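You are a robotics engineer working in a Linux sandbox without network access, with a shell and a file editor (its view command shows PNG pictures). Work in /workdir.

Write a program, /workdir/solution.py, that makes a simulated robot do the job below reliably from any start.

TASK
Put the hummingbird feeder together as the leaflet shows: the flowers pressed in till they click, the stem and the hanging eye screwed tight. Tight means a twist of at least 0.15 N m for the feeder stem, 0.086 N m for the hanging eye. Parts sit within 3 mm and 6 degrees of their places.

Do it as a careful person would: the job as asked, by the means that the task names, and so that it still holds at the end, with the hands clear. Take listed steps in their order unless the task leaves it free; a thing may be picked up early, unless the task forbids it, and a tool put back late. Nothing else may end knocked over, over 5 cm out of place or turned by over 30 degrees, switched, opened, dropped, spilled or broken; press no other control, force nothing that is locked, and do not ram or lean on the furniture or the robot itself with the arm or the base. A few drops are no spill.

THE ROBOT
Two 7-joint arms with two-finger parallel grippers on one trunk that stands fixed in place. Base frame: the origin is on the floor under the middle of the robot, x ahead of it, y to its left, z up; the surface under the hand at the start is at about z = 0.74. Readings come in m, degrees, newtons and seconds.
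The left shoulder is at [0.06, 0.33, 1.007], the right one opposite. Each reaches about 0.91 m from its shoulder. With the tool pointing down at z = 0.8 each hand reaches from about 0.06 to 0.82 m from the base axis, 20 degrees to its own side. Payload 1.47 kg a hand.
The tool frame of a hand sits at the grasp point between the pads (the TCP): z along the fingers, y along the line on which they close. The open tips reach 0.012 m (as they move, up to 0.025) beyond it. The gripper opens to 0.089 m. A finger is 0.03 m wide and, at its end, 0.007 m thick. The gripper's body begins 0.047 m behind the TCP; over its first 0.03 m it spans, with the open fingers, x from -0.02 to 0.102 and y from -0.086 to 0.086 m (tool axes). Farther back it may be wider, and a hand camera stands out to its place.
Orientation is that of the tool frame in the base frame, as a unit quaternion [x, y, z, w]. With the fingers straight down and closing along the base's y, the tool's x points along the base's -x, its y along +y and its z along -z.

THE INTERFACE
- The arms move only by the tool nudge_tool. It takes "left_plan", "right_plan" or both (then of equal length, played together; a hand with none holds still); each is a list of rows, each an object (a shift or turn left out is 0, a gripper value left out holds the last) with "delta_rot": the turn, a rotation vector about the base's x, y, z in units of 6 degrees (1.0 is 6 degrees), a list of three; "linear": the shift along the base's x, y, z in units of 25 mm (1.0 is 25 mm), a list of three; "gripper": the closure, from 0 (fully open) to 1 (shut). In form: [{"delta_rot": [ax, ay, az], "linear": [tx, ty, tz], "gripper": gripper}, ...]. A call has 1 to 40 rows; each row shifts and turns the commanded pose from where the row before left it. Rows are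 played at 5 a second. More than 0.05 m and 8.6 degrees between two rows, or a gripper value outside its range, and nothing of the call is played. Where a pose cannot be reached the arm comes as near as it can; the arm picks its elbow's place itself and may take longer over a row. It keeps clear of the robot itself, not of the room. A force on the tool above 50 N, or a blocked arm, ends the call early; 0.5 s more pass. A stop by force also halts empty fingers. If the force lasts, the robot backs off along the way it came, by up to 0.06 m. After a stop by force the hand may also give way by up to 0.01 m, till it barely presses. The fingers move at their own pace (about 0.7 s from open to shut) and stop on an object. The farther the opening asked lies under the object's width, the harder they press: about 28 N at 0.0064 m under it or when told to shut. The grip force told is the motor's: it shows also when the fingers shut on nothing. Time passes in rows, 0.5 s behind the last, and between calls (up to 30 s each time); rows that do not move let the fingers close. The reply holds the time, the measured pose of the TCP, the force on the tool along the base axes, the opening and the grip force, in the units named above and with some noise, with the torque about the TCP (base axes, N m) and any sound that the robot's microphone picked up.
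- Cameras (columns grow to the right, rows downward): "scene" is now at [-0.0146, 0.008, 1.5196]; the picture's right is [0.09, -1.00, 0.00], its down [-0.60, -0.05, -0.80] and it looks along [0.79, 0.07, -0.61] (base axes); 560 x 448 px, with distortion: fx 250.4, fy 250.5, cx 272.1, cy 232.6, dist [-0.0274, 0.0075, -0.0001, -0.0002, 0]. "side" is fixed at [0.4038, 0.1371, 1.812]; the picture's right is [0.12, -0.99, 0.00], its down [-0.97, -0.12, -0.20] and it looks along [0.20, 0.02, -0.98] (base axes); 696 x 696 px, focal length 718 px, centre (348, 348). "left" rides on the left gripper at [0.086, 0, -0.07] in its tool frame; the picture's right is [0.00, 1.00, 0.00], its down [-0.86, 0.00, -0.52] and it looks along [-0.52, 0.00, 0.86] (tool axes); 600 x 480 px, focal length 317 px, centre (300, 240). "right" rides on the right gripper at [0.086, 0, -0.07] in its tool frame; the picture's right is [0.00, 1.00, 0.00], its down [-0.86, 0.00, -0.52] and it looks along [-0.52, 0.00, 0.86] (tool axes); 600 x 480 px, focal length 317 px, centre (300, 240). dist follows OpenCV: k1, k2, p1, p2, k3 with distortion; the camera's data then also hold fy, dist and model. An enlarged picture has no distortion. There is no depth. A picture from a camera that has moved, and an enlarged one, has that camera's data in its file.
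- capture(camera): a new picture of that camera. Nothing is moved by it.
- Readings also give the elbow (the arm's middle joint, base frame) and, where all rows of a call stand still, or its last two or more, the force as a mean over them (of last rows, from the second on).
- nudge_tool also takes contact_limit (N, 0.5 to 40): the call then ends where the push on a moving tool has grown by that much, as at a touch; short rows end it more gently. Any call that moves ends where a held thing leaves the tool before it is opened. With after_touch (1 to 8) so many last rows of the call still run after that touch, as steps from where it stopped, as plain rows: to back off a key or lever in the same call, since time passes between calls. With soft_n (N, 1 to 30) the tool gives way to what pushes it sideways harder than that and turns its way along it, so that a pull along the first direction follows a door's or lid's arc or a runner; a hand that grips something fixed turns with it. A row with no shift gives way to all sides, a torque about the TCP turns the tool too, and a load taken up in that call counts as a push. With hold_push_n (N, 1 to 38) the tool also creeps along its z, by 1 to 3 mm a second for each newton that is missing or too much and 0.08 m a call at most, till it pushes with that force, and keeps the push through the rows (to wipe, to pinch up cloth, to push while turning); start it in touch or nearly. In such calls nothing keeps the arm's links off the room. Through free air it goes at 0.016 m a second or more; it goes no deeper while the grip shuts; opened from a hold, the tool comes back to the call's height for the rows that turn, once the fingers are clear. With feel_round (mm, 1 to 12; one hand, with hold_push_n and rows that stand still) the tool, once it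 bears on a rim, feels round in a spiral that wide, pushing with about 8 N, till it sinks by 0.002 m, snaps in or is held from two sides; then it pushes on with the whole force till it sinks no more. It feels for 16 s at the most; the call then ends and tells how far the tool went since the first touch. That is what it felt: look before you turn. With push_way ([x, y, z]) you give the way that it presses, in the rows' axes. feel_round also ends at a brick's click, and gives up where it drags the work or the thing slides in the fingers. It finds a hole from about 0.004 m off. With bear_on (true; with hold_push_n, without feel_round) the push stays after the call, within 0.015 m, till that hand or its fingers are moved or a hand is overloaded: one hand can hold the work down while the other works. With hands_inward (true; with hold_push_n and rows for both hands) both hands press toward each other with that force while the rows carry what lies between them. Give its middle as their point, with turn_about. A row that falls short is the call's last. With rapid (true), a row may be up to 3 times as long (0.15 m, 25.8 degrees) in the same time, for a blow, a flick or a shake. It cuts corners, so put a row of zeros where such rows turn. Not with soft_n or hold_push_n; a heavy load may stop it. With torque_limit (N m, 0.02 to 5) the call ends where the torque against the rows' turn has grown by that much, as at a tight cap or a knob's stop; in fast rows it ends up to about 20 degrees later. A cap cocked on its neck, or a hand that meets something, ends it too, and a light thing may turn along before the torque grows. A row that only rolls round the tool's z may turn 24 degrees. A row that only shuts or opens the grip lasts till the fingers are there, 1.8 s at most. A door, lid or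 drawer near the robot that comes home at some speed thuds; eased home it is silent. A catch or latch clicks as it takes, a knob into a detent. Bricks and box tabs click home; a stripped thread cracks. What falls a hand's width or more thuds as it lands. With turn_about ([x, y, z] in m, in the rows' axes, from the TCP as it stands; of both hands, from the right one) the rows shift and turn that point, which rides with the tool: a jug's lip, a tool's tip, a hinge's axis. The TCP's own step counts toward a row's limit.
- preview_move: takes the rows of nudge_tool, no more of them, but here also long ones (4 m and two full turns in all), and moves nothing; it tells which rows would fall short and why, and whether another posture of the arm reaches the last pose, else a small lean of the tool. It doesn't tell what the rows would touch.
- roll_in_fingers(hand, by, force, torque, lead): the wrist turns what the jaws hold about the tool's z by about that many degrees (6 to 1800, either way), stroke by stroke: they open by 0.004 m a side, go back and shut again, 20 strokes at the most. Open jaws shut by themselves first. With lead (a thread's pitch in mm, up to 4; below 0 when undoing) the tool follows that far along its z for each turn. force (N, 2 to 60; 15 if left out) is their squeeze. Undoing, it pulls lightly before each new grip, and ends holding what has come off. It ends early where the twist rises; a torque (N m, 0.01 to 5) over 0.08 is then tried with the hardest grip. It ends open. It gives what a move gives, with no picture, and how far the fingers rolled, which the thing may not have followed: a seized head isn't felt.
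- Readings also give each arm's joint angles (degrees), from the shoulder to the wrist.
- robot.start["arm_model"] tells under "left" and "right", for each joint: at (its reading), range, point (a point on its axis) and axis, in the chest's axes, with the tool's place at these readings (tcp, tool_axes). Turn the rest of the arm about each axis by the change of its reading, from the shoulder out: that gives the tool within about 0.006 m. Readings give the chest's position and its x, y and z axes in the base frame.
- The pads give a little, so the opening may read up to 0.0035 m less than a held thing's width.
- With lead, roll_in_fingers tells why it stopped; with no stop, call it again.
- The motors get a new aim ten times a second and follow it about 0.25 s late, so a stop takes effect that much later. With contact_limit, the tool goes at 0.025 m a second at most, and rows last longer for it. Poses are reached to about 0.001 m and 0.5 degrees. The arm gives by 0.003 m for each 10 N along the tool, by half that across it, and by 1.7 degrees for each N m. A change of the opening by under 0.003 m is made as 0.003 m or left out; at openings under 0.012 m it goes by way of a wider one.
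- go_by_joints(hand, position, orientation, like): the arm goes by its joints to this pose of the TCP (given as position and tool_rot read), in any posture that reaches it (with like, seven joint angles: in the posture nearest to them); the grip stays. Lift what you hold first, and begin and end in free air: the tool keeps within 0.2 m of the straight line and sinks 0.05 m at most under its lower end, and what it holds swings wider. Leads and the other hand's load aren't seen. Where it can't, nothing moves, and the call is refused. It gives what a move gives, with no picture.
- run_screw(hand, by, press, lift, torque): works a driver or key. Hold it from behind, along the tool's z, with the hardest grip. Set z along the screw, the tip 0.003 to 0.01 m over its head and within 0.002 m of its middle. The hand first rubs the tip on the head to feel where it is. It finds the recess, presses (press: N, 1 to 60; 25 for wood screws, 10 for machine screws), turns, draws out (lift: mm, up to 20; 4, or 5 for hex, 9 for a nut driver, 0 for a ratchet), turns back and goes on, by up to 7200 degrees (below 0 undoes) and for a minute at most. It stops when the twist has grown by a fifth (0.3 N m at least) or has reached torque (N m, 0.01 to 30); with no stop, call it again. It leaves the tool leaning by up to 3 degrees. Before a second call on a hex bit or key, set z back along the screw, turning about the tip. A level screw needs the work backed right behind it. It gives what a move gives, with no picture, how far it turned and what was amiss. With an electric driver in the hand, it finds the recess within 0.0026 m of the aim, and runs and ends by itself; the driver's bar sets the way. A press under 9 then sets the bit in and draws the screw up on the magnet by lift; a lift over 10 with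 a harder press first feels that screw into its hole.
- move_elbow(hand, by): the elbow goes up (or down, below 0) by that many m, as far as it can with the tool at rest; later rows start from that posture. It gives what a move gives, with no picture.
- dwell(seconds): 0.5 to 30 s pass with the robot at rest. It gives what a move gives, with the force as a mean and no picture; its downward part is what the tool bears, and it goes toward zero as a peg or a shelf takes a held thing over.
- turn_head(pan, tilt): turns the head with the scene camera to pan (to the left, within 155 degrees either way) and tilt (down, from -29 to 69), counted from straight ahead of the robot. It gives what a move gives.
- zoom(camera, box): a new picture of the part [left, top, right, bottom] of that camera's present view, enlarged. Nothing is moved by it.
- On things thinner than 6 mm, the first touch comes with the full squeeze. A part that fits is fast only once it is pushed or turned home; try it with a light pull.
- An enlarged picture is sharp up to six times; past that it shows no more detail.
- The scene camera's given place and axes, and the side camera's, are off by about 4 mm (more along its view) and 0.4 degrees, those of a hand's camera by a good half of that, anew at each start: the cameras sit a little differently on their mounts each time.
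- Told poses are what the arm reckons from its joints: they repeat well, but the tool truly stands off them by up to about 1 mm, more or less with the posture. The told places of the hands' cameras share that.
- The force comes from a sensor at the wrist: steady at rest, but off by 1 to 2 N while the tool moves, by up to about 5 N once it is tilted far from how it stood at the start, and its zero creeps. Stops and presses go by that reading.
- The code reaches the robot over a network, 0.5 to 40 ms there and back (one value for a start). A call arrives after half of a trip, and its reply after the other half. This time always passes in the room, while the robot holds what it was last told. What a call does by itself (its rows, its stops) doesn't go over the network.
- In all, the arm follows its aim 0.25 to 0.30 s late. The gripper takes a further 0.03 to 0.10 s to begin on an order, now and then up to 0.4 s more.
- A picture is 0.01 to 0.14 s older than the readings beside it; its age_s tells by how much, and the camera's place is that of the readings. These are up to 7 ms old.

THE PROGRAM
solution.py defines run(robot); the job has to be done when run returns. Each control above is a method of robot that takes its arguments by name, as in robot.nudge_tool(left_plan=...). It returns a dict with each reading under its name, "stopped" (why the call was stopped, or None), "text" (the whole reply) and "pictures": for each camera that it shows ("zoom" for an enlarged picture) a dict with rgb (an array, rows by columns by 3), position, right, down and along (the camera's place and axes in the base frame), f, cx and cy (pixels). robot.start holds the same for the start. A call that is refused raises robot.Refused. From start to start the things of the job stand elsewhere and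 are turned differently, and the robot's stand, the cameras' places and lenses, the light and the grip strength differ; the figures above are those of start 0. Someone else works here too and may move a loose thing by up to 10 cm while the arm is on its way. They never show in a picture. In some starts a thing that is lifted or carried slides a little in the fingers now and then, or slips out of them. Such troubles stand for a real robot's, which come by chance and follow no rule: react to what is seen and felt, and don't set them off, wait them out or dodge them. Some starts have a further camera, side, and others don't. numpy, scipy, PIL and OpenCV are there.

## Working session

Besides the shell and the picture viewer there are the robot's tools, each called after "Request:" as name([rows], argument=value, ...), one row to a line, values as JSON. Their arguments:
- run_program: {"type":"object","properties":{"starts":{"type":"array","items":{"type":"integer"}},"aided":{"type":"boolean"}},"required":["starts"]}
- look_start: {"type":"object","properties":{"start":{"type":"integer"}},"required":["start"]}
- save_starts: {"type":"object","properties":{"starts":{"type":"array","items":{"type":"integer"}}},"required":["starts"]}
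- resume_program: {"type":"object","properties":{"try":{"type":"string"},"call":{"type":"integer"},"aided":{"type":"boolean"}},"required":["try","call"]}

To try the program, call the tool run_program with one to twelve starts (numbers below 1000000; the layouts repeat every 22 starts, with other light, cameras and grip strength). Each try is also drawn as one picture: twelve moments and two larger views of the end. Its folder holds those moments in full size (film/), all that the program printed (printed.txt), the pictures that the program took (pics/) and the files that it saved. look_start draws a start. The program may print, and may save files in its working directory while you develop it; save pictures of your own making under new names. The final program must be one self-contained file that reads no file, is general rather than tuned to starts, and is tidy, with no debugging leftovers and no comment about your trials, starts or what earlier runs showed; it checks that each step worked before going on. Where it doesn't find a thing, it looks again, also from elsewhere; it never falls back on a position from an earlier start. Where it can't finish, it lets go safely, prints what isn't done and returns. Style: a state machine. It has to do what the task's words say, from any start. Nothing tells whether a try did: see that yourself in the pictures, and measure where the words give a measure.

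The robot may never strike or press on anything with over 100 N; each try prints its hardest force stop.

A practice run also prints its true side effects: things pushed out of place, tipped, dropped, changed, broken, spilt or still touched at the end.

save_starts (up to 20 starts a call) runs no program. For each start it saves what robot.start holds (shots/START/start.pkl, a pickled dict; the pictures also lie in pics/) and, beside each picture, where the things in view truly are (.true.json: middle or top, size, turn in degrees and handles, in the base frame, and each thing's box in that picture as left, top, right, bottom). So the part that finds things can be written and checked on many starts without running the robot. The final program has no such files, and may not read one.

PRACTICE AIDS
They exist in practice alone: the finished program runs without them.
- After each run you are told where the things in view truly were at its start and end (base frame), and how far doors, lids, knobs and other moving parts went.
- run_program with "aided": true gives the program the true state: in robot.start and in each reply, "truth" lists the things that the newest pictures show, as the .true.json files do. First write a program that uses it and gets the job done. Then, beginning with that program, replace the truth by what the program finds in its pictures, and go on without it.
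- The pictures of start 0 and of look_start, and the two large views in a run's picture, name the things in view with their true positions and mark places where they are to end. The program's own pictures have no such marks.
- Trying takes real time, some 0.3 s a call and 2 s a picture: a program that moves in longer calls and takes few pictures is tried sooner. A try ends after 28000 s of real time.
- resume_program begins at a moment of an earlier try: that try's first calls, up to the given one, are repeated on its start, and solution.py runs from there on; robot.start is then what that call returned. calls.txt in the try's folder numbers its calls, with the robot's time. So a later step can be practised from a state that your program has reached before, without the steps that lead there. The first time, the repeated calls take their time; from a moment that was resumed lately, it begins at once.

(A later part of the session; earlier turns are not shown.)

```bash
cd /workdir; cat dev/vision.py dev/world.py
```

```text
# ---------------------------------------------------------------- Seeing

TAPS = np.arange(-24, 25)
UPRIGHT = (5, 5, 0, 0, 0, 5)
SLIDE = (2, 2, 2, 1.5, 1.5, 1.5)
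ANY_POSE = (4, 4, 4, 8, 8, 8)
SEATED = (0.5, 0.5, 2, 0, 0, 5)
SOUND_FIT, GOOD_FIT, SURE_FIT = 0.3, 0.45, 0.53


class Picture:
    def __init__(self, data, offset=0.0):
        self.rgb = data["rgb"]
        self.eye = np.array(data["position"]) + offset
        self.axes = np.array([data["right"], data["down"], data["along"]]).T
        self.focal, self.centre = data["f"], np.array([data["cx"], data["cy"]]) - 0.5
        self.size = np.array(self.rgb.shape[1::-1])
        red, green, blue = cv2.split(cv2.GaussianBlur(self.rgb.astype(np.float32), (0, 0), 0.7))
        self.redness, self.yellowness = (red - green) / (red + green + 20), (green - blue) / (green + blue + 30)
        self.light = red + green + blue
        self.tints = {"red": 1.5 * self.redness, "gold": 2.5 * self.yellowness, "dark": -np.sqrt(self.light + 30) / 9}
        self.tints["rubber"] = self.tints["dark"] - np.maximum(self.tints["red"], 0)

    def project(self, points):
        local = (points - self.eye) @ self.axes
        return self.centre + self.focal * local[..., :2] / np.maximum(local[..., 2:], 0.01)

    def rays(self, pixels):
        return (np.asarray(pixels, float) - self.centre) / self.focal @ self.axes[:, :2].T + self.axes[:, 2]

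    def on_level(self, pixels, height):
        ray = self.rays(pixels)
        return self.eye + ray * (height - self.eye[2]) / ray[..., 2:]

    def scale(self, point):
        return self.focal / ((point - self.eye) @ self.axes[:, 2])

    def box(self, points, margin):
        """The zoom box that holds the points with a margin around them."""
        pixels = self.project(np.vstack([points + margin * way for way in (*np.eye(3), *-np.eye(3))]))
        low, high = np.clip([pixels.min(axis=0), pixels.max(axis=0)], 0, self.size)
        half = np.clip(np.max((high - low) / self.size) / 2, 1 / 12, 1 / 2) * self.size
        middle = np.clip((low + high) / 2, half, self.size - half)
        return [round(float(value)) for value in (*middle - half, *middle + half)]

    def sample(self, tint, pixels):
        return cv2.remap(self.tints[tint], pixels.astype(np.float32), None, cv2.INTER_LINEAR,
                         borderMode=cv2.BORDER_REPLICATE)

    def contrast(self, tint, centres, inner, outer):
        """How much stronger the tint is on a level circle of radius inner than on one of radius outer."""
        near, far = (self.sample(tint, self.project(centres[:, None] + circle(radius, 10))).mean(axis=1)
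                     for radius in (inner, outer))
        return near - far

    def facing(self, part):
        quads = part.place(part.shape.quads) - self.eye
        normals = part.shape.normals @ part.axes.T
        front = np.sum(normals * quads[:, 0], axis=1) < 0
        return quads[front], normals[front]

    def silhouette(self, parts):
        mask = np.zeros(self.light.shape, np.uint8)
        for part in parts:
            for quad in np.round(self.project(self.facing(part)[0] + self.eye) * 8).astype(np.int32):
                cv2.fillConvexPoly(mask, quad, 1, shift=3)
        return mask

    def hidden(self, points, parts):
        rays = (points - self.eye).astype(np.float32)
        slack = 1 - 1.2 * MM / np.linalg.norm(rays, axis=1, keepdims=True)
        hidden = np.zeros(len(points), bool)
        for part in parts:
            quads, normals = self.facing(part)
            walls = np.cross(quads, np.roll(quads, -1, axis=1)).astype(np.float32)
            inside = np.all([rays @ walls[:, k].T <= 0 for k in range(4)], axis=0)
            nearer = np.sum(normals * quads.mean(axis=1), axis=1) > slack * (rays @ normals.T)
            hidden |= np.any(inside & nearer, axis=1)
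        return hidden

    def edges(self, part, others=()):
        """The part's visible edge points, their outward directions in the picture, and which are outlines."""
        shape, view = part.shape, (self.eye - part.at) @ part.axes - part.shape.points
        one, other = np.sum(shape.one * view, axis=1) > 0, np.sum(shape.other * view, axis=1) > 0
        chosen = np.flatnonzero((one != other) | (one & other & shape.sharp))
        points = part.place(shape.points[chosen])
        pixels = self.project(points)
        along = unit(self.project(points + MM * shape.tangents[chosen] @ part.axes.T) - pixels)
        across = along[:, ::-1] * [1, -1]
        outward = self.project(points + MM * (shape.one + shape.other)[chosen] @ part.axes.T) - pixels
        across *= np.where(np.sum(across * outward, axis=1) < 0, -1, 1)[:, None]
        keep = np.all((pixels > 4) & (pixels < self.size - 5), axis=1)
        keep[keep] = ~self.hidden(points[keep], [part, *others])
        return points[keep], across[keep], (one != other)[chosen][keep]

    def evidence(self, tint, pixels, across, outline, step):
        """Edge strength at taps along each edge point's outward direction."""
        taps = pixels[:, None] + TAPS[:, None] * step * across[:, None]
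        own, shade = (3 * gaussian_filter1d(self.sample(name, taps), 1.2, order=1) for name in (tint, "dark"))
        return np.where(outline[:, None], np.maximum(-own, 0) + 0.3 * np.abs(shade), np.abs(shade))


def best_shift(strength, across):
    """The taps at which the edge points lie after the one shift in the picture that most of them vote for."""
    shifts = np.stack(np.meshgrid(TAPS[2:-2], TAPS[2:-2]), axis=-1).reshape(-1, 2)
    shifts = shifts[np.hypot(*shifts.T) < TAPS[-2]]
    taps = np.round(shifts @ across.T).astype(int) - TAPS[0]
    votes = (strength / (strength + 0.2))[np.arange(len(across)), taps].mean(axis=1)
    return across @ shifts[np.argmax(votes * (1 - 0.15 * np.sum(shifts ** 2, axis=1) / TAPS[-1] ** 2))]


def align(pictures, part, slack, others=(), search=8 * MM):
    """Fits the part's edges to the pictures. slack: doubt in x, y, z (mm) and about x, y, z (degrees).

    A part whose height or axis is known may also look a little nearer or farther than it is.
    Returns the fitted part and the share of its outline that was found in place.
    """
    slack = np.maximum([*slack, 2.0 * (min(slack[:3]) < 1)], 1e-4)
    ways = MM * np.array([*np.eye(3), unit(part.middle - pictures[0].eye)])
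    total, support = np.zeros(7), 0.0
    for sweep, span in enumerate((search, search / 3, 0, 0)):
        pivot, tables = part.middle, []
        for picture in pictures:
            points, across, outline = picture.edges(part, others)
            if outline.sum() < 8:
                continue
            pixels = picture.project(points)
            step = max(span * picture.scale(pivot) / TAPS[-1], 0.5, picture.focal / 1300)
            moves = [*ways[:3], *(np.radians(1) * np.cross(axis, points - pivot) for axis in np.eye(3)), ways[3]]
            slopes = np.array([np.sum((picture.project(points + move / 10) - pixels) * across, axis=1)
                               for move in moves]).T * 10 / step
            strength = picture.evidence(part.shape.tint, pixels, across, outline, step)
            guess = best_shift(strength, across) if sweep == 0 else np.zeros(len(points))
            tables.append((strength, slopes, guess, outline))
        if not tables:
            return part, 0.0
        strength, slopes, guess, outline = (np.concatenate(column) for column in zip(*tables))
        for width in (4, 4, 3, 3, 2, 2, 2, 2):
            pull = strength ** 2 * np.exp(-0.5 * ((TAPS - guess[:, None]) / width) ** 2) + 1e-12
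            found = pull @ TAPS / pull.sum(axis=1)
            weight = pull.max(axis=1) / (pull.max(axis=1) + 0.1 ** 2)
            weighted = slopes.T * weight * min(1, 60 / len(weight)) / 2
            change = np.linalg.solve(weighted @ slopes + np.diag(slack ** -2), weighted @ found - total / slack ** 2)
            guess = slopes @ change
        total += change
        part = part.turned(pivot, change[3:6]).moved(change[[0, 1, 2, 6]] @ ways)
        support = float(np.mean((weight > 0.3)[outline] & (np.abs(found - guess) < 1)[outline]))
    return part.moved(-total[6] * ways[3]), support


def align_best(pictures, guesses, slack, others=(), search=8 * MM):
    return max((align(pictures, guess, slack, others, search) for guess in guesses), key=second)


def spins_of(part):
    return [part.spun(spin) for spin in part.shape.spins]


def snug(part):
    """The doubt about a part that has not slid in the fingers; a tall one may sway a little."""
    sway = 10 * part.shape.height
    return 2, 2, 0, sway, sway, 5


# ---------------------------------------------------------------- The table

CELL = 1.5 * MM
CORNER = np.array([0.38, -0.44, TABLE])
GRID = CORNER + CELL * np.stack([*np.mgrid[:520, :780], np.zeros((520, 780))], axis=2)
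BLOCK_HEIGHT = 18 * MM


def cells(points):
    index = np.round((points[..., :2] - CORNER[:2]) / CELL).astype(int)
    return tuple(np.clip(index, 0, np.array(GRID.shape[:2]) - 1).T)


def disc(radius):
    return cv2.getStructuringElement(cv2.MORPH_ELLIPSE, (2 * round(radius / CELL) + 1,) * 2)


def grown(mask, by):
    return (cv2.dilate if by > 0 else cv2.erode)(mask.astype(np.uint8), disc(abs(by))) > 0


def distance_within(mask):
    return cv2.distanceTransform(mask.astype(np.uint8), cv2.DIST_L2, 5) * CELL


def blobs(mask):
    """The mask's connected patches as arrays of (column, row), the largest first."""
    _, labels = cv2.connectedComponents(mask.astype(np.uint8))
    sizes = np.bincount(labels.ravel())
    order = [k for k in np.argsort(-sizes)[:40] if k and sizes[k] > 30]
    return [np.argwhere(labels == k)[:, ::-1].astype(np.int32) for k in order]


def largest_hull(mask, thread):
    """The convex hull of the mask's largest broad patch, without offshoots as thin as thread."""
    hull = np.zeros(mask.shape, np.uint8)
    for blob in blobs(grown(grown(mask, -thread / 2), thread / 2))[:1]:
        if len(blob) > (0.04 / CELL) ** 2:
            cv2.fillConvexPoly(hull, cv2.convexHull(blob), 1)
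    return hull


class Overhead(Picture):
    """Pictures from one point, joined into one that looks straight down, with a pixel for each cell of the table.

    unexplained holds, for each tint, the pixels that no part accounts for yet.
    """

    def __init__(self, pictures):
        eye, rgb = pictures[0].eye, np.zeros(GRID.shape, np.uint8)
        for picture in pictures:
            pixels = picture.project(GRID).astype(np.float32)
            inside = np.all((pixels >= 1) & (pixels <= picture.size - 2), axis=2)
            rgb[inside] = cv2.remap(picture.rgb, pixels, None, cv2.INTER_LINEAR)[inside]
        row, column = (eye - CORNER)[:2] / CELL + 0.5
        super().__init__({"rgb": rgb, "position": eye, "right": (0, 1, 0), "down": (1, 0, 0), "along": -UP,
                          "f": (eye[2] - TABLE) / CELL, "cx": column, "cy": row})
        self.green = (self.redness < -0.04) & (np.abs(self.yellowness - 0.07) < 0.08) & (self.light > 170)
        if not self.green.any():
            raise Setback("the table is not in view")
        red, yellow = (channel - np.median(channel[self.green]) + usual
                       for channel, usual in ((self.redness, -0.125), (self.yellowness, 0.06)))
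        light = self.light / np.median(self.light[self.green])
        warm = (red > -0.04) & (red < 0.25) & (yellow > 0.085)
        gold = warm & (yellow > 0.23)
        dark = (light < 0.62) & (light > 0) & (np.abs(red) < 0.18) & (yellow < 0.1)
        self.white = (np.abs(red) < 0.05) & (np.abs(yellow) < 0.05) & (light > 1.3)
        self.wood = largest_hull(warm & ~gold & (red > 0) & (light > 0.7), 3 * MM)
        self.unexplained = {"red": (red > 0.25) & (yellow < 0.2),
                            "gold": gold | (warm & grown(gold, 9 * MM) & ~grown(self.wood, 6 * MM)),
                            "rubber": dark & grown(grown(dark & (yellow < 0.025), -CELL), 9 * MM)}

    def explain(self, parts, doubt=4.5 * MM):
        for tint, mask in self.unexplained.items():
            mask &= ~grown(self.silhouette([part for part in parts if part.shape.tint == tint]), doubt)

    def overlap(self, one, other):
        return other is not None and apart(self.project(one), self.project(other)) * CELL < 0.03

    def ground(self):
        """The heights of the table, the flowers' block and the leaflet, and the part of the table that is in use."""
        top = self.project(GRID + UP * BLOCK_HEIGHT).astype(np.float32)
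        block = self.wood & cv2.remap(self.wood, top, None, cv2.INTER_NEAREST)
        table = largest_hull(self.green, 24 * MM)
        leaflet = largest_hull(self.white & (table > 0), 12 * MM)
        slope = np.minimum(0.04 + 4 * CELL * np.cumsum(leaflet, axis=0), 0.3)
        heights = TABLE + BLOCK_HEIGHT * block + leaflet * slope
        return heights.astype(np.float32), (table > leaflet) & (GRID[..., 0] < 1.05)

    def match(self, part, reach):
        """Slides the part's silhouette over its tint nearby. Gives how alike they are, and the part moved there."""
        inside = self.silhouette([part])
        left, top, width, height = cv2.boundingRect(inside)
        if width * height < 30:
            return 0.0, part
        inside, reach = np.pad(inside[top:top + height, left:left + width], 5), round(reach / CELL)
        rim = grown(inside, 6 * MM) & ~grown(inside, 1.5 * MM)
        window = np.pad(self.unexplained[part.shape.tint], reach + 5)[top:, left:]
        window = window[:height + 2 * reach + 10, :width + 2 * reach + 10].astype(np.float32)
        pattern = (inside / inside.sum() - rim / rim.sum()).astype(np.float32)
        _, likeness, _, shift = cv2.minMaxLoc(cv2.matchTemplate(window, pattern, cv2.TM_CCORR))
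        return likeness, part.moved(self.on_level(self.project(part.middle) + shift - reach, part.middle[2]) - part.middle)

    def find(self, shape, height, region):
        """The part of this shape that stands upright with its foot at this height within the region, or None."""
        model, matches = Part(shape, UP * height), []
        for blob in blobs(self.unexplained[shape.tint]):
            guess = model.moved(self.on_level(blob.mean(axis=0), model.middle[2]) - model.middle)
            reach = CELL * (np.ptp(blob, axis=0).max() / 2 + 6)
            matches += [self.match(part, reach) for part in (spins_of(guess) if shape is EYE.shape else [guess])]
        likeness, part = max((entry for entry in matches if region[cells(entry[1].at)]), key=first, default=(0, None))
        if likeness < 0.55:
            return None
        self.explain([part])
        part.likeness = likeness  #D
        return part


class Relief:
    """The height of whatever stands on each cell of the table."""

    def __init__(self, ground, parts):
        quads = np.vstack([np.zeros((0, 4, 3))] + [part.place(part.shape.quads) for part in parts])
        tops, layer = quads[:, :, 2].max(axis=1), np.zeros_like(ground)
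        corners = np.round((quads[:, :, 1::-1] - CORNER[1::-1]) / CELL * 8).astype(np.int32)
        for k in np.argsort(tops):
            cv2.fillConvexPoly(layer, corners[k], float(tops[k]), shift=3)
        self.heights, self.widened = np.maximum(ground, layer), {}

    def around(self, margin):
        if margin not in self.widened:
            self.widened[margin] = cv2.dilate(self.heights, disc(margin))
        return self.widened[margin]

    def clearance(self, points, margin):
        return float(np.min(points[:, 2] - self.around(margin)[cells(points)]))

    def meets(self, picture, pixel, above):
        """Where the sight line through the pixel first comes down to that height above whatever stands there."""
        points = np.array([picture.on_level(pixel, TABLE + above + k * MM) for k in range(180, -1, -2)])
        return points[np.argmax(points[:, 2] <= self.heights[cells(points)] + above + MM)]


class Feeder:
    """The basin and the parts fitted to it, in a frame that turns with the cover."""

    def __init__(self, at):
        self.frame = Part(BOWL, at)
        self.fitted = []
        self.measured = False

    @property
    def at(self):
        return self.frame.at

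    @property
    def parts(self):
        return [replace(self.frame, shape=shape) for shape in (BOWL, CONE, POST)] + [
            part.carried_by(self.frame) for part in self.fitted]

    def part(self, kind):
        return next(part for part in self.parts if part.shape is kind.shape)

    def move_to(self, point):
        self.frame = replace(self.frame, at=np.r_[point[:2], TABLE])

    def filled(self):
        return np.array([any(apart(part.at, hole) < 10 * MM for part in self.fitted) for hole in HOLES])

    def seats(self, kind):
        places = HOLES[~self.filled()] if kind is FLOWER else np.zeros((1, 3))
        return [Part(kind.shape, place + UP * kind.seat).carried_by(self.frame) for place in places]

    def target(self, kind, seat):
        """What a part of this kind is aimed at."""
        if kind is FLOWER:
            return replace(seat, shape=HOLE)
        if kind in (COVER, STEM):
            return replace(self.frame, shape=POST)
        return replace(self.part(STEM), shape=STEM.shape if kind is MOAT else ROD)

    def measure_cover(self, picture, fingers):
        cover = Part(COVER.shape, self.at + UP * COVER.seat, self.frame.axes)
        others = [fingers] + [part for part in self.parts[3:] if part.shape is not COVER.shape]
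        cover, support = align([picture], cover, (8, 8, 0, 0, 0, 0), others, 18 * MM)
        if support < SOUND_FIT:
            raise Setback("the cover is not to be seen on the basin")

        def likeness(turn):
            holes = cover.spun(turn).place(HOLES + UP * COVER_TOP)
            seen = np.where(self.filled(), picture.contrast("gold", holes + UP * 8 * MM, 10 * MM, 21 * MM),
                            -picture.contrast("red", holes, 2.5 * MM, 7.5 * MM))
            return seen.sum() - abs(turn) / 200

        cover, _ = align([picture], cover.spun(max(range(-180, 180), key=likeness)), (2, 2, 0, 0, 0, 1), others, 3 * MM)
        self.frame = Part(BOWL, cover.at - UP * COVER.seat, cover.axes)


def orientations(kind):
    """Ways a part may lie, spread evenly."""
    for tilt in np.arange(0, kind.topple + 1, 22.5):
        for azimuth in np.linspace(0, 360, max(1, round(16 * np.sin(np.radians(tilt)))), endpoint=False):
            for spin in kind.shape.spins[::3] if kind is EYE else [0]:
                yield turn_z(azimuth) @ turn_y(tilt) @ turn_z(spin)


def crossing(eyes, points):
    """The place nearest to the lines from the eyes through the points."""
    across = [np.eye(3) - np.outer(ray, ray) for ray in unit(np.array(points) - eyes)]
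    return np.linalg.solve(sum(across), sum(matrix @ eye for matrix, eye in zip(across, eyes)))


def any_pose(pictures, kind, spot, known):
    """Finds a part near the spot, however it lies, in pictures from two places. Gives the part and its support."""
    shape, views, guesses = kind.shape, [Overhead([picture]) for picture in pictures], []
    for view in views:
        view.explain(known, 3 * MM)
    for axes in orientations(kind):
        part = Part(shape, spot - axes @ shape.middle, axes)
        for reach in (45 * MM, 9 * MM):
            likeness, moved = zip(*(view.match(part, reach) for view in views))
            part = part.moved(crossing([view.eye for view in views], [one.middle for one in moved]) - part.middle)
        if abs(part.middle[2] - spot[2]) < 0.06:
            guesses.append((np.mean(likeness), part))
    fits = []
    for _, guess in sorted(guesses, key=first, reverse=True)[:10]:
        part, _ = align_best(pictures, spins_of(guess)[::2] if kind is FLOWER else [guess], ANY_POSE, known, 5 * MM)
        fits.append(align(pictures, part, ANY_POSE, known, 2 * MM))
    return max(fits, key=second, default=(None, 0.0))
```

```bash
cd /workdir; cat dev/motion.py dev/plan.py
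```

```text
# ---------------------------------------------------------------- The arms

FULL_GAP = 0.0889
FLIP = np.diag([1.0, -1.0, -1.0])
SHOULDER = {"left": np.array([0.06, 0.33, 1.007]), "right": np.array([0.06, -0.33, 1.007])}
WRIST_REACH, WRIST_BACK, WRIST_ASIDE = 0.643, 0.247, 0.076
YAW_RANGE = 120
CAMERA, SIGHT = np.array([0.086, 0, -0.07]), np.array([-0.52, 0, 0.86])


@dataclass(eq=False)
class Pose:
    """A hand's pose. Its camera lies toward yaw; lean tips the fingers that way, bank tips them sideways."""
    at: np.ndarray
    yaw: float
    lean: float = 0.0
    bank: float = 0.0

    @cached_property
    def axes(self):
        return Rotation.from_euler("ZYX", [self.yaw, -self.lean, self.bank], degrees=True).as_matrix() @ FLIP

    def place(self, points):
        return self.at + np.asarray(points) @ self.axes.T

    def moved(self, by):
        return replace(self, at=self.at + by)

    def swing(self, other):
        return float(np.linalg.norm([other.yaw - self.yaw, other.lean - self.lean, other.bank - self.bank]))

    def steps_to(self, other, count):
        ends = [np.r_[pose.at, pose.yaw, pose.lean, pose.bank] for pose in (self, other)]
        return [Pose(row[:3], *row[3:]) for row in np.linspace(*ends, count + 1)[1:]]


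PARKED = {"left": Pose(np.array([0.36, 0.62, 0.97]), 30), "right": Pose(np.array([0.42, -0.45, 0.97]), 0)}


def tip_reach(gap):
    """How far the fingertips reach beyond the TCP; they swing on an arc as they close."""
    aside = 0.0355 - (FULL_GAP - gap) / 2
    return float(np.sqrt(0.055 ** 2 - aside ** 2)) - 0.030


def finger_shape(gap):
    half, tip = gap / 2 / MM + 0.15, tip_reach(gap) / MM - 1.3
    corners = ((37.3, 11.9), (36.4, 14.1), (34.2, 15), (3.1, 15), (0.9, 14.1), (0, 11.9))
    pad = slab([(tip - back, width, half, half + 2.1) for back, width in corners])
    plate = slab([(tip - back, 15, half + 2.1, half + 7.3) for back in (37.3, 0)])
    return Shape("dark", *(body @ turn_z(angle) for body in (pad, plate) for angle in (0, 180)))


@lru_cache
def hand_points(gap):
    """Points on the fingers, the gripper's body, its camera and the wrist, in the tool frame."""
    half, tip = gap / 2 / MM, tip_reach(gap) / MM
    finger = np.array([(half, tip), (half + 7, tip), (half + 13, tip - 10), (half + 13, tip - 25),
                       (half + 19, tip - 42), (55 + 0.73 * half, -36 - 0.75 * half)])
    points = [(x, side * y, z) for start, end in zip(finger, finger[1:]) for y, z in np.linspace(start, end, 5)
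              for side in (-1, 1) for x in np.linspace(-15, 15, 5)]
    points += [(x * width, y, z) for z, width in ((-48, 25), (-64, 27), (-80, 29), (-98, 31), (-115, 34), (-150, 38))
               for x in np.linspace(-1, 1, 7) for y in np.linspace(-52, 52, 13)]
    points += [(x, y, z) for y in np.linspace(-16, 16, 5)
               for x, z in ((-55, -82), (-55, -102), (-55, -122), (50, -108), (63, -100), (76, -78), (96, -64), (112, -86))]
    points += [(x, y, z) for x, y, _ in circle(48, 24) for z in range(-270, -169, 20)]
    return np.array(points) * MM


def row(shift=(0, 0, 0), turn=(0, 0, 0)):
    return {"linear": [float(value) / 0.025 for value in shift], "delta_rot": [float(value) / 6 for value in turn]}


def clicks(reply):
    return "snap" in reply.get("heard", "")


class Arm:
    """One arm. habit is the turn of the hand, from straight outward, that it prefers; it changes between attempts."""

    def __init__(self, robot, readings, side):
        self.robot, self.readings, self.side = robot, readings, side
        self.first_view, self.first_pose = Picture(robot.start["pictures"][side]), self.pose
        self.camera_offset, self.habit = None, 0

    def call(self, control, **arguments):
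        reply = getattr(self.robot, control)(**arguments)
        self.readings.update(reply)
        return reply

    def reading(self, name):
        return np.array(self.readings[f"{self.side}_{name}"])

    @property
    def at(self):
        return self.reading("position")

    @property
    def gap(self):
        return float(self.reading("finger_gap"))

    @property
    def pose(self):
        yaw, pitch, bank = (Rotation.from_quat(self.reading("tool_rot")) * Rotation.from_matrix(FLIP)).as_euler(
            "ZYX", degrees=True)
        near = self.heading(self.at) + self.reading("joint angles")[6] * (1 if self.side == "left" else -1)
        return Pose(self.at, near + wrap(yaw - near), -pitch, bank)

    @property
    def fingers(self):
        return Part(finger_shape(self.gap), self.at, self.pose.axes)

    def grips_something(self):
        return self.gap > 3 * MM and self.reading("grip_force") > 2

    def heading(self, point):
        return bearing(point - SHOULDER[self.side])

    def spare_reach(self, pose):
        along, out = pose.axes[:, 2], pose.at - SHOULDER[self.side]
        wrist = out - WRIST_BACK * along - WRIST_ASIDE * unit(out - along * (out @ along))
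        return WRIST_REACH - float(np.linalg.norm(wrist))

    def within_reach(self, pose):
        for _ in range(200):
            if self.spare_reach(pose) >= 0:
                break
            pose = pose.moved(-2 * MM * toward(self.heading(pose.at)))
        return pose

    def play(self, rows, **options):
        for start in range(0, len(rows), 40):
            reply = self.call("nudge_tool", **{f"{self.side}_plan": rows[start:start + 40]}, **options)
            if reply["stopped"]:
                break
        return reply

    def shift(self, by, step=0.02, rest=0, **options):
        count = max(1, int(np.ceil(np.linalg.norm(by) / step)))
        return self.play([row(np.asarray(by) / count)] * count + [row()] * rest, **options)

    def roll(self, degrees, step=22, **options):
        count = max(1, int(np.ceil(abs(degrees) / step)))
        return self.play([row(turn=UP * degrees / count)] * count, **options)

    def open(self, gap):
        return self.play([{"gripper": float(np.clip(1 - gap / FULL_GAP, 0, 1))}])

    def bear_down(self, force):
        """Presses straight down. The arm sags outward under the load, so it aims inward by as much."""
        sag = (SHOULDER[self.side][2] + 0.05 - self.at[2]) / apart(self.at, SHOULDER[self.side])
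        way = -unit(UP + sag * toward(self.heading(self.at)))
        return self.play([row()] * 8, hold_push_n=force, push_way=way.tolist())

    def rows_through(self, poses, step, swing):
        rows, last = [], self.pose
        for goal in poses:
            count = int(np.ceil(max(np.linalg.norm(goal.at - last.at) / step, last.swing(goal) / swing) - 0.01))
            for pose in last.steps_to(goal, count):
                rows.append(row(pose.at - last.at, Rotation.from_matrix(pose.axes @ last.axes.T).as_rotvec(degrees=True)))
                last = pose
        return rows

    def can_follow(self, poses):
        reply = self.robot.preview_move(**{f"{self.side}_plan": self.rows_through(poses, 1.0, 60)})
        return "fall short" not in reply["text"]

    def follow(self, poses, step=0.02):
        reply = self.play(self.rows_through(poses, step, 7.5) + [row()])
        if reply["stopped"]:
            raise Setback(reply["stopped"])
        if np.linalg.norm(self.at - poses[-1].at) > 6 * MM:
            raise Setback(f"the {self.side} hand fell short of its aim")

    def travel(self, goal, relief, load=None):
        """Goes to the goal over everything that stands in the way."""
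        points, start = hand_points(self.gap), self.pose
        if load is not None:
            points = np.vstack([points, load.corners])
        for height in np.arange(min(start.at[2], goal.at[2]), 1.12, 0.01):
            up, over = (self.within_reach(pose.moved(UP * max(0, height - pose.at[2]))) for pose in (start, goal))
            if all(relief.clearance(pose.place(points), 15 * MM) > 11 * MM for pose in [up, *up.steps_to(over, 30)]):
                break
        self.follow([up, over, goal], 0.035 if load is None else 0.02)

    def settle(self, point):
        for _ in range(5):
            miss = point - self.at
            if np.hypot(*miss[:2]) < 0.4 * MM and abs(miss[2]) < 0.7 * MM:
                break
            self.shift(0.7 * miss, rest=1)

    def look(self, points, margin):
        """A picture from the hand's camera, enlarged on the points."""
        pose = self.pose
        box = self.first_view.box(self.first_pose.place((points - pose.at) @ pose.axes), margin)
        data = self.call("zoom", camera=self.side, box=box)["pictures"]["zoom"]
        return Picture(data, 0.0 if self.camera_offset is None else pose.axes @ self.camera_offset)

    def calibrate(self):
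        """Finds how the hand's camera really sits, from where it shows the fingers."""
        self.open(0.044)
        picture = self.look(self.fingers.corners, 8 * MM)
        fingers = self.fingers
        ray = unit(fingers.middle - picture.eye)
        seen, support = align_best([picture], [fingers.moved(ray * MM * k) for k in (0, -4, 4)], (4, 4, 4, 0, 0, 0))
        if support < 0.3:
            raise Setback(f"the {self.side} camera does not show its fingers clearly")
        self.camera_offset = (fingers.at - seen.at) @ fingers.axes


class Head:
    """The scene camera, turned to the table. offset corrects where it is told to be."""

    PATCHES = [np.array([(x, y, TABLE) for x in (0.47, 1.02) for y in span]) for span in ((-0.34, 0.2), (0.1, 0.64))]

    def __init__(self, robot):
        self.robot, self.offset = robot, np.zeros(3)
        robot.turn_head(pan=8, tilt=48)
        self.first_view = Picture(robot.capture(camera="scene")["pictures"]["scene"])

    def look(self):
        replies = [self.robot.zoom(camera="scene", box=self.first_view.box(patch, 0.02)) for patch in self.PATCHES]
        return Overhead([Picture(reply["pictures"]["zoom"], self.offset) for reply in replies])


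# ---------------------------------------------------------------- Planning a move

LEANS = range(-64, 65, 4)
MOST_LEAN = 76
NEARLY_UPRIGHT = 6


@dataclass(eq=False)
class Move:
    """One part's way from where it is to its seat, or (with no seat) to a better place on the table."""
    kind: Kind
    hold: Hold
    arm: Arm
    part: Part
    grip: Pose
    goal: Pose
    seat: Part = None

    @property
    def hover(self):
        """The grip, raised till the fingertips are clear of the part."""
        tips = self.grip.place(hand_points(self.hold.span))[:, 2].min()
        return self.grip.moved(UP * (self.part.corners[:, 2].max() - tips + 16 * MM))


def holding(held, foot, yaw, tilt=0.0):
    """The hand's pose that has the held part's foot at that point and its axis so far from upright."""
    x, y, z = FLIP @ held.axes[:, 2]
    lean = np.degrees(np.arctan2(x, z))
    pose = Pose(foot, yaw, lean - np.sign(lean) * tilt, np.degrees(np.arctan(y / z)) if z > 0.5 else 0.0)
    return pose.moved(-pose.axes @ held.at)


def on_end(tilt):
    return min(tilt, 180 - tilt) < NEARLY_UPRIGHT


def overhang(hold, part, tilt):
    """How far the fingertips may reach below the hold when the part rests with this tilt."""
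    up = turn_z(bearing(part.axes[2])) @ turn_y(tilt) @ UP
    above = hold.height * up[2] - float(np.min(part.shape.corners @ up))
    return round(min(above - 1.8 * MM, hold.room) if on_end(tilt) else min(above - 0.8 * MM, 20 * MM), 4)


@lru_cache(maxsize=None)
def spot_on_pad(*limits):
    """The best place (off the middle, back from the tip) of the hold on a pad, given pairs of lean and overhang."""
    aside, back = np.mgrid[-12:12.1:0.5, 1.5:15:0.25] * MM
    purchase = (15 * MM - np.abs(aside)) * back
    for lean, allowed in limits:
        sin, cos = np.sin(np.radians(lean)), np.cos(np.radians(lean))
        purchase *= back * cos + 15 * MM * abs(sin) + aside * sin <= allowed + 1e-6
    best = np.argmax(purchase)
    return (aside.flat[best], back.flat[best]) if purchase.any() else None


def ease(arm, pose, raised, gap, relief):
    """The cost of working at a pose: low when it is well within reach, roomy and not twisted; inf when impossible."""
    reach = min(arm.spare_reach(pose), arm.spare_reach(pose.moved(UP * raised)))
    if reach < 0 or abs(pose.lean) > MOST_LEAN:
        return np.inf
    points = pose.place(hand_points(gap))
    tight = sum(relief.clearance(points, margin * MM) < -0.5 * MM for margin in (3, 6, 9, 15))
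    if tight == 4:
        return np.inf
    twisted = abs(pose.yaw - arm.heading(pose.at) - arm.habit)
    return abs(pose.lean) + 0.03 * twisted + 5 * tight ** 2 + 600 * max(0, 0.015 - reach)


def grip_yaws(arm, kind, part, to_seat):
    """The hand's yaws at which it can shut on the part, each with a cost for being askew."""
    heading = arm.heading(part.at)
    if not on_end(part.tilt):
        yaws = [(bearing(part.axes[:, 2]) + turn, 0) for turn in (0, 180)]
    elif kind is EYE and to_seat:
        yaws = [(part.yaw + turn, 0) for turn in (0, 180)]
    elif kind is EYE:
        yaws = [(part.yaw + turn + askew, 2 * abs(askew)) for turn in range(0, 360, 90) for askew in range(-24, 25, 12)]
    else:
        yaws = [(heading + turn, 0) for turn in range(-YAW_RANGE, YAW_RANGE + 1, 15)]
    return [(heading + wrap(yaw - heading), cost) for yaw, cost in yaws if abs(wrap(yaw - heading)) < YAW_RANGE + 1]


def grips(arms, kind, part, end_tilt, to_seat, relief):
    """The ways (cost, arm, pose) to take the part so that it can be put down with that tilt, the easiest first."""
    found, hold = {}, kind.hold_for(part)
    now, later = overhang(hold, part, part.tilt), overhang(hold, part, end_tilt)
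    raised = part.corners[:, 2].max() - part.place(UP * hold.height)[2] + now + 16 * MM
    for arm in arms:
        for (yaw, askew), lean in product(grip_yaws(arm, kind, part, to_seat), LEANS):
            grip = Pose(part.place(UP * hold.height), yaw, lean)
            end_lean = round(holding(part.seen_from(grip), grip.at, yaw, end_tilt).lean)
            spot = spot_on_pad((lean, now), (end_lean, later))
            if spot and abs(end_lean) <= (kind.lean + 3 if to_seat else MOST_LEAN):
                grip = grip.moved(-grip.axes @ [spot[0], 0, tip_reach(hold.span) - spot[1]])
                cost = ease(arm, grip, raised, hold.gap, relief) + abs(end_lean) / 2 + askew
                if cost < found.get((arm, lean, end_lean), [np.inf])[0]:
                    found[arm, lean, end_lean] = cost, arm, grip
    return sorted(found.values(), key=first)


def seat_goals(arm, kind, hold, held, seats, relief):
    for seat in seats:
        for turn in [90] if kind.twist else range(-90, 91, 15):
            goal = holding(held, seat.at, arm.heading(seat.at) + turn)
            yield ease(arm, goal, TABLE + kind.entry + 20 * MM - seat.at[2], hold.gap, relief), goal, seat


def table_goals(arm, left, kind, hold, held, tilt, spots, relief):
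    """Ways to put the held part down with that tilt so that the left hand takes it well afterwards."""
    lean = abs(holding(held, CORNER, 0, tilt).lean)
    in_reach = ((cost, at) for cost, at in spots if arm.spare_reach(Pose(at + UP * 0.06, arm.heading(at), lean)) > 0)
    for awkward, spot in islice(in_reach, 16):
        for turn in range(-YAW_RANGE, YAW_RANGE + 1, 30):
            goal = holding(held, spot, arm.heading(spot) + turn, tilt)
            part = held.carried_by(goal)
            goal = goal.moved(np.r_[(spot - part.middle)[:2], TABLE - part.corners[:, 2].min()])
            cost = ease(arm, goal, 40 * MM, hold.gap, relief) + awkward
            if tilt:
                cost += 60 * part.axes[:, 2] @ toward(left.heading(spot))
            elif kind is EYE and cost < np.inf:
                cost += min(ease(left, Pose(spot + UP * hold.height, yaw), 40 * MM, hold.gap, relief)
                            for yaw, _ in grip_yaws(left, kind, held.carried_by(goal), True))
            yield cost, goal, None


def free_spots(part, table, relief):
    """Spots on the table where the left hand could take the part easily, with their costs, the best first."""
    room = distance_within(table & (relief.heights < TABLE + MM))[::10, ::10].ravel()
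    room -= np.linalg.norm((part.corners - part.middle)[:, :2], axis=1).max()
    spots = GRID[::10, ::10].reshape(-1, 3)
    near = np.linalg.norm((spots - SHOULDER["left"])[:, :2], axis=1) < (0.685 if part.tilt < NEARLY_UPRIGHT else 0.62)
    costs = 100 * np.linalg.norm(spots - part.at, axis=1) - 600 * np.minimum(room, 0.05)
    good = grown(table, -45 * MM)[cells(spots)] & (room > 12 * MM) & near
    return sorted(zip(costs[good], spots[good]), key=first)


def plan_move(arms, kind, part, relief, seats=(), table=None):
    """Plans the part's move to one of the seats or, given the table, to a better place on it; None if there is none."""
    def moves(tilt):
        for effort, arm, grip in grips(arms, kind, part, tilt, bool(seats), relief):
            held = part.seen_from(grip)
            goals = (seat_goals(arm, kind, hold, held, seats, relief) if seats
                     else table_goals(arm, arms[0], kind, hold, held, tilt, spots, relief))
            cost, goal, seat = min(goals, key=first, default=(np.inf, None, None))
            if cost < np.inf:
                yield effort + cost, Move(kind, hold, arm, part, grip, goal, seat)

    hold, spots = kind.hold_for(part), None if seats else free_spots(part, table, relief)
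    for tilt in [0] if seats else [tilt for tilt in kind.tilts if tilt < max(part.tilt + 25, 50)]:
        for _, move in sorted(islice(moves(tilt), 10), key=first):
            if move.arm.can_follow([move.hover, move.grip, move.hover, move.goal.moved(UP * 20 * MM), move.goal]):
                return move
    return None


def plan_drag(arms, part, table, relief):
    """An arm, a pose with its shut fingertips on the part, and a shift toward free space within reach; or None."""
    body = part.corners
    free = table & (relief.heights < body[:, 2].min() + 3 * MM)
    room = np.minimum(distance_within(free), 0.035) - 4 * distance_within(~free)
    top = body[body[:, 2] > body[:, 2].max() - 0.5 * MM].mean(axis=0)

    def cost(shift):
        far = min(apart(top + shift, shoulder) for shoulder in SHOULDER.values())
        return max(far, 0.66) / 3 - room[cells(body + np.linspace(0, 1, 6)[:, None, None] * shift)].mean()

    for shift in sorted(circle(0.05, 24), key=cost)[:6]:
        ways = []
        for arm, turn, lean in product(arms, range(-90, 91, 30), LEANS[::2]):
            pose = Pose(top, arm.heading(top) + turn, lean)
            pose = pose.moved(-pose.axes @ [-13 * MM * np.sign(lean), 0, tip_reach(0) - MM])
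            ways.append((sum(ease(arm, one, 20 * MM, 0, relief) for one in (pose, pose.moved(shift))), arm, pose))
        effort, arm, pose = min(ways, key=first)
        if effort < np.inf:
            return arm, pose, shift
    return None


def viewpoints(arms, spot, distance, relief, asides=(0.0,)):
    """An arm, and poses side by side from which its camera sees the spot from that distance."""
    found = []
    for arm, turn, lean in product(arms, range(-90, 91, 30), range(0, 61, 10)):
        pose = Pose(spot, arm.heading(spot) + turn, lean)
        poses = [pose.moved(-pose.axes @ (CAMERA + distance * SIGHT + [0, aside, 0])) for aside in asides]
        if all(arm.spare_reach(one) > 5 * MM and relief.clearance(one.place(hand_points(FULL_GAP)), 15 * MM) > 11 * MM
               for one in poses):
            hidden = sum(relief.clearance(np.linspace(spot, one.place(CAMERA), 30)[2:], 3 * MM) < 0 for one in poses)
            cost = lean + abs(turn - arm.habit) / 10 + 30 * hidden + 20 * apart(spot, SHOULDER[arm.side])
            found.append((cost, arm, poses))
    if not found:
        raise Setback("no hand can look at that place")
    return min(found, key=first)[1:]


def better_place(at, table, relief, avoid=None):
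    """Where the feeder could be slid to: in easy reach of the left hand and clear of other things, above all avoid."""
    room = np.minimum(distance_within(table & (relief.heights < TABLE + MM)) - 0.085,
                      distance_within(relief.heights < TABLE + COVER.seat - 5 * MM) - 0.11)

    def cost(spot):
        way = room[cells(np.linspace(at, spot, 20))]
        if way.min() < min(way[0] - 2 * MM, 6 * MM):
            return np.inf
        crowding = 0 if avoid is None else max(0, 0.19 - apart(spot, avoid))
        return (apart(spot, at) + 10 * max(0, apart(spot, SHOULDER["left"]) - 0.61) + 5 * crowding
                - 3 * min(way[-1], 0.04))

    return min([at, *(at + shift for k in range(2, 17) for shift in circle(0.01 * k, 36))], key=cost)
```

```bash
cd /workdir; cat dev/hooks.py dev/drop.py; cat dev/pn.py dev/sb.py dev/resume.py dev/fv.py; ls runs; df -h /workdir | tail -1; nproc
```

```text
import pickle, sys, time, traceback
np.set_printoptions(precision=4,suppress=True,linewidth=250)
class Logged:
    me=None
    def __init__(s, robot):
        s._r = robot; s.start = dict(robot.start); s.Refused = robot.Refused; s.log = []; s.n = 0; s.truth=[]; s.t=0; s.tag=None; Logged.me=s
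    def __getattr__(s, name):
        def f(**k):
            fr = sys._getframe(1); st = []
            while fr and len(st) < 8: st.append(fr.f_code.co_name); fr = fr.f_back
            r = getattr(s._r, name)(**k); s.n += 1; s.t=r.get('t',s.t)
            if r.get('truth'): s.truth=r['truth']
            e = {a: b for a, b in r.items() if a != 'pictures'}
            e.update(call=name, args=k, stack=st, n=s.n, tag=s.tag)
            s.log.append(e)
            return r
        return f
    def save(s): pickle.dump(s.log, open('log.pkl', 'wb'))
def fmt(x):
    if isinstance(x,(float,np.floating)): return f'{x:.3f}' if abs(x)<2 else f'{x:.1f}'
    if isinstance(x,np.ndarray): return '['+' '.join(f'{v:.4f}' if .4<np.abs(x).max()<1.1 and x.size==3 and .7<x[2]<1.1 else f'{v:.2f}' if np.abs(x).max()>.1 else f'{v:.3f}' for v in x.ravel())+']'
    if isinstance(x,Pose): return f'<{fmt(x.at)} y{x.yaw:.0f} l{x.lean:.0f}>'
    if isinstance(x,(list,tuple)): return '('+' '.join(fmt(v) for v in x)+')'
    return str(x)
def note(*a):
    L=Logged.me
    if len(a)==1 and a[0].isupper(): L.tag=a[0]; print(f'{a[0]} n={L.n} t={L.t:.0f}')
    else: print('    ',*[fmt(x) for x in a])
def versus(part,name):
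    ts=[t for t in Logged.me.truth if t['name'].endswith(name.split()[-1])]
    if not ts: return ''
    c=part.corners; mid=(c.min(0)+c.max(0))/2
    t=min(ts,key=lambda t:apart(t['centre'],mid)); ref=part.at if part.tilt<4 else mid
    return f"vs[{(ref[0]-t['centre'][0])*1e3:.1f} {(ref[1]-t['centre'][1])*1e3:.1f} {(c[:,2].min()-t['foot_top_z'][0])*1e3:.1f} tilt {part.tilt:.0f}/{t['tilt']}]"
def experiment(r): Job(r).run()
def run(robot):
    r=Logged(robot)
    try: experiment(r)
    except SystemExit: pass
    except Exception: print(traceback.format_exc())
    finally: r.save()
    print(' '*2500)
FITS=[]
_align=align; _look=Arm.look
def describe(p):
    for n,s in [(k.name,k.shape) for k in STEPS]+[('BOWL',BOWL),('CONE',CONE),('POST',POST),('HOLE',HOLE),('ROD',ROD)]:
        if p.shape is s: return (n,p.at,p.axes)
    return ((p.shape.tint,p.shape.bodies),p.at,p.axes)
def align(pictures,part,slack,others=(),search=8*MM):
    out=_align(pictures,part,slack,others,search)
    if Logged.me.tag!='STUDY':
        fr=sys._getframe(1)
        while fr.f_code.co_name in('<genexpr>','align_best'): fr=fr.f_back
        FITS.append(dict(n=[p.n for p in pictures],eye=[p.eye for p in pictures],part=describe(part),out=describe(out[0]),q=out[1],slack=slack,search=search,others=[describe(o) for o in others],tag=Logged.me.tag,by=fr.f_code.co_name))
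    return out
def look(s,*a):
    p=_look(s,*a); p.n=Logged.me.n; return p
Arm.look=look
_save=Logged.save
Logged.save=lambda s:(_save(s),pickle.dump(FITS,open('fits.pkl','wb')))

SNAPS={}
_survey=Job.survey
def survey(j):
    L=Logged.me; f=j.feeder
    SNAPS[L.n]=dict(feeder=f and (f.frame.at,f.frame.axes,[describe(p) for p in f.fitted],f.measured),head=j.head.offset.copy(),cams=[a.camera_offset for a in j.arms])
    return _survey(j)
Job.survey=survey
_save2=Logged.save
def save(s):
    _save2(s); st={k:v for k,v in s.start.items() if k not in('pictures','truth','text')}
    st['pictures']={c:dict(p,rgb=p['rgb'].shape) for c,p in s.start['pictures'].items()}
    pickle.dump((st,SNAPS),open('snaps.pkl','wb'))
Logged.save=save
def restored(r,blob):
    import base64
    st,sn=pickle.loads(base64.b64decode(blob)); now={k:v for k,v in r.start.items() if k!='pictures'}
    for p in st['pictures'].values(): p['rgb']=np.zeros(p['rgb'],np.uint8)
    r.start=st; j=Job(r); j.arms[0].readings.update({k:v for k,v in r.log[0].items() if k.startswith(('left_','right_'))})
    j.head.offset=sn['head']
    for a,c in zip(j.arms,sn['cams']): a.camera_offset=c
    if sn['feeder']:
        at,axes,fitted,measured=sn['feeder']; j.feeder=Feeder(at); j.feeder.frame.axes=axes; j.feeder.measured=measured
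        j.feeder.fitted=[Part(next(k.shape for k in STEPS if k.name==n),a,x) for n,a,x in fitted]
    j.ground=np.full(GRID.shape[:2],TABLE+.11,np.float32)
    return j

# practice only: lets parts go in mid carry, to test the recovery
RATES=dict(cover=.6,flower=.25,stem=.7,moat=.8,seal=.8,eye=.8)
DROPS={}
_follow=Arm.follow
def follow(s,poses,step=.02):
    fr=sys._getframe(1); load=fr.f_locals.get('load') if fr.f_code.co_name=='travel' else None
    if load is not None:
        j=sys._getframe(2).f_locals['self']; L=Logged.me
        if 'rng' not in DROPS: DROPS['rng']=np.random.default_rng(SEED+int(abs(sum(L.start['left_joint angles'])*10+L.start['right_position'][0]*1e4)))
        rng=DROPS['rng']; name=j.move.kind.name.split()[-1]; key=len(j.feeder.fitted) if j.feeder else 0
        if key not in DROPS and rng.random()<RATES[name] and apart(s.at,poses[1].at)>.03:
            DROPS[key]=1; rows=s.rows_through(poses[:2],step,7.5); k=int(rng.integers(min(3,len(rows)),len(rows)+1))
            rows=rows[:k]; rows[-1]['gripper']=float(1-(s.gap+.012)/FULL_GAP)
            s.play(rows+[row(),row()]); s.open(0)
            note('DROP',name,s.at,s.pose.lean)
            raise Setback('test drop')
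    return _follow(s,poses,step)
Arm.follow=follow
_rec=Job.survey
def survey2(j):
    m=j.move; out=_rec(j); L=Logged.me
    if m and DROPS.get(len(j.feeder.fitted))==1:
        DROPS[len(j.feeder.fitted)]=2
        note('LANDED',[(t['centre'],t['tilt']) for t in L.truth if t['name'].endswith(m.kind.name.split()[-1]) and not (m.kind is FLOWER and t['tilt']<3 and round(t['centre'][2],3) in (.757,.785))],'feeder',j.feeder.at)
    return out
Job.survey=survey2
SEED=2
# pn.py RUN from_call to_call [width]: the printed log between two calls
import sys,re
t=open(f'/workdir/runs/{sys.argv[1]}/printed.txt').read().rstrip(); t=re.sub(r'\n     ',' | ',t); n=0
for l in t.split('\n'):
    m=re.match(r'[A-Z_]+ n=(\d+)',l)
    if m: n=int(m.group(1))
    if int(sys.argv[2])<=n<=int(sys.argv[3]) and ('|' in l or not m) and not l.startswith(('SURVEY','LOCATE')):
        l=re.sub(r' t=\d+','',l); l=re.sub(r' tilt 0/0','',l); l=re.sub(r'\| stroke ([\d.]+) [^|]*False ',r's\1 ',l); print(l[:int(sys.argv[4]) if len(sys.argv)>4 else 260])
# sb.py RUNPREFIX: one line for each step that had trouble
import sys,glob,re
for d in sorted(glob.glob(f'/workdir/runs/{sys.argv[1]}*')):
    print('==',d[14:]); st=''; toks=[]; bad=False; L=open(d+'/printed.txt').read().split('\n'); n0='0'
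    def flush(end):
        global toks,bad,n0
        if bad or 'Not' in end: t=' '.join(toks); print(f' n{n0}-{st}',t if len(t)<700 else t[:450]+' ... '+t[-200:],'=>',end)
        toks=[]; bad=False; n0=st
    for i,l in enumerate(L):
        l=l.strip(); m=re.match(r'([A-Z_]+) n=(\d+)',l)
        if m:
            st=m.group(2)
            if m.group(1) in('DRAW','DRAG','SEARCH'): toks.append(m.group(1)+'@'+st)
        elif l.startswith('Setback'):
            bad=True
            if 'test drop' not in l: toks.append('!'+('SLIP' if 'left the tool' in l else re.sub(r'\b(the|is|in|it|was|to|on|their)\b ?','',l[11:]).replace(' ','_')[:34])+'@'+st)
        elif l.startswith('LANDED'): toks.append('['+re.sub(r'[()]|0(?=\.)','',l[7:l.index('feeder')]).strip()+']')
        elif l.startswith('DROP'): toks.append('DROP:'+l.split()[1])
        elif l.startswith('study'):
            m=re.search(r'\] ([\d.]+) .*tilt (\d+)/(\d+)',l); toks.append(f's{m.group(1)[1:4]}:{m.group(2)}/{m.group(3)}' if m else 's?')
        elif l.startswith('move'):
            m=re.search(r'(left|right) <.*? l(-?\d+)> <.*> (\w+) ([\d.]+)',l); t=f"{m.group(1)[0]}{m.group(2)}>"+('seat' if m.group(3)=='True' else f'{float(m.group(4)):.0f}')
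            if not toks or toks[-1]!=t: toks.append(t)
        elif l.startswith('check') and not L[i+1].startswith('Setback'): flush('ok')
        elif re.match('Not done|The feeder|.*Error',l): flush(l[:60]); print('  ',l[:100]) if 'Not' not in l else 0
# resume.py RUN fitted_count [extra.py]: builds solution.py that goes on from the first survey with that many parts fitted; prints the call
import sys,pickle,base64,os
st,S=pickle.load(open(f'/workdir/runs/{sys.argv[1]}/snaps.pkl','rb')); k=int(sys.argv[2])
n=k if k>12 else min(n for n,s in S.items() if s['feeder'] and s['feeder'][3] and len(s['feeder'][2])==k)
x=f"BLOB={base64.b64encode(pickle.dumps((st,S[n])))!r}\ndef experiment(r): restored(r,BLOB).run()\n"
for f in sys.argv[3:]: x+=open(f).read()
open('/workdir/dev/_extra.py','w').write(x); os.system('/workdir/dev/build.sh dev _extra.py'); print('log call',n)
from dv import *
# fv.py run maxq [cols scale] or run n1,n2
X=Fits('runs/'+sys.argv[1]); a=sys.argv[2]
F=[f for f in X.F if (f['q']<float(a) if '.' in a else str(f['n'][0]) in a.split(','))][:12]
sheet([X.show(f) for f in F],'v/m.png',int(sys.argv[3]) if len(sys.argv)>3 else 3,float(sys.argv[4]) if len(sys.argv)>4 else .8)
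003_start1
004_start1
005_start1
006_start1
007_start1
008_start1
009_start1
010_start1
011_start5
012_start0
012_start1
012_start6
012_start8
013_start12
013_start16
013_start2
013_start3
013_start4
013_start5
013_start7
013_start9
014_start22
014_start23
014_start28
014_start30
014_start32
014_start33
014_start35
014_start36
014_start37
014_start39
014_start41
014_start43
015_start1
016_start0
016_start1
017_start0
017_start1
018_start0
018_start1
019_start0
019_start1
020_start0
020_start6
021_start0
022_start0
023_start0
024_start1
024_start2
024_start3
024_start9
025_start12
025_start16
025_start4
025_start5
025_start7
025_start8
026_start10
026_start11
026_start13
026_start14
026_start15
026_start7
/dev/vda        252G  4.1G   78G   6% /
2
```

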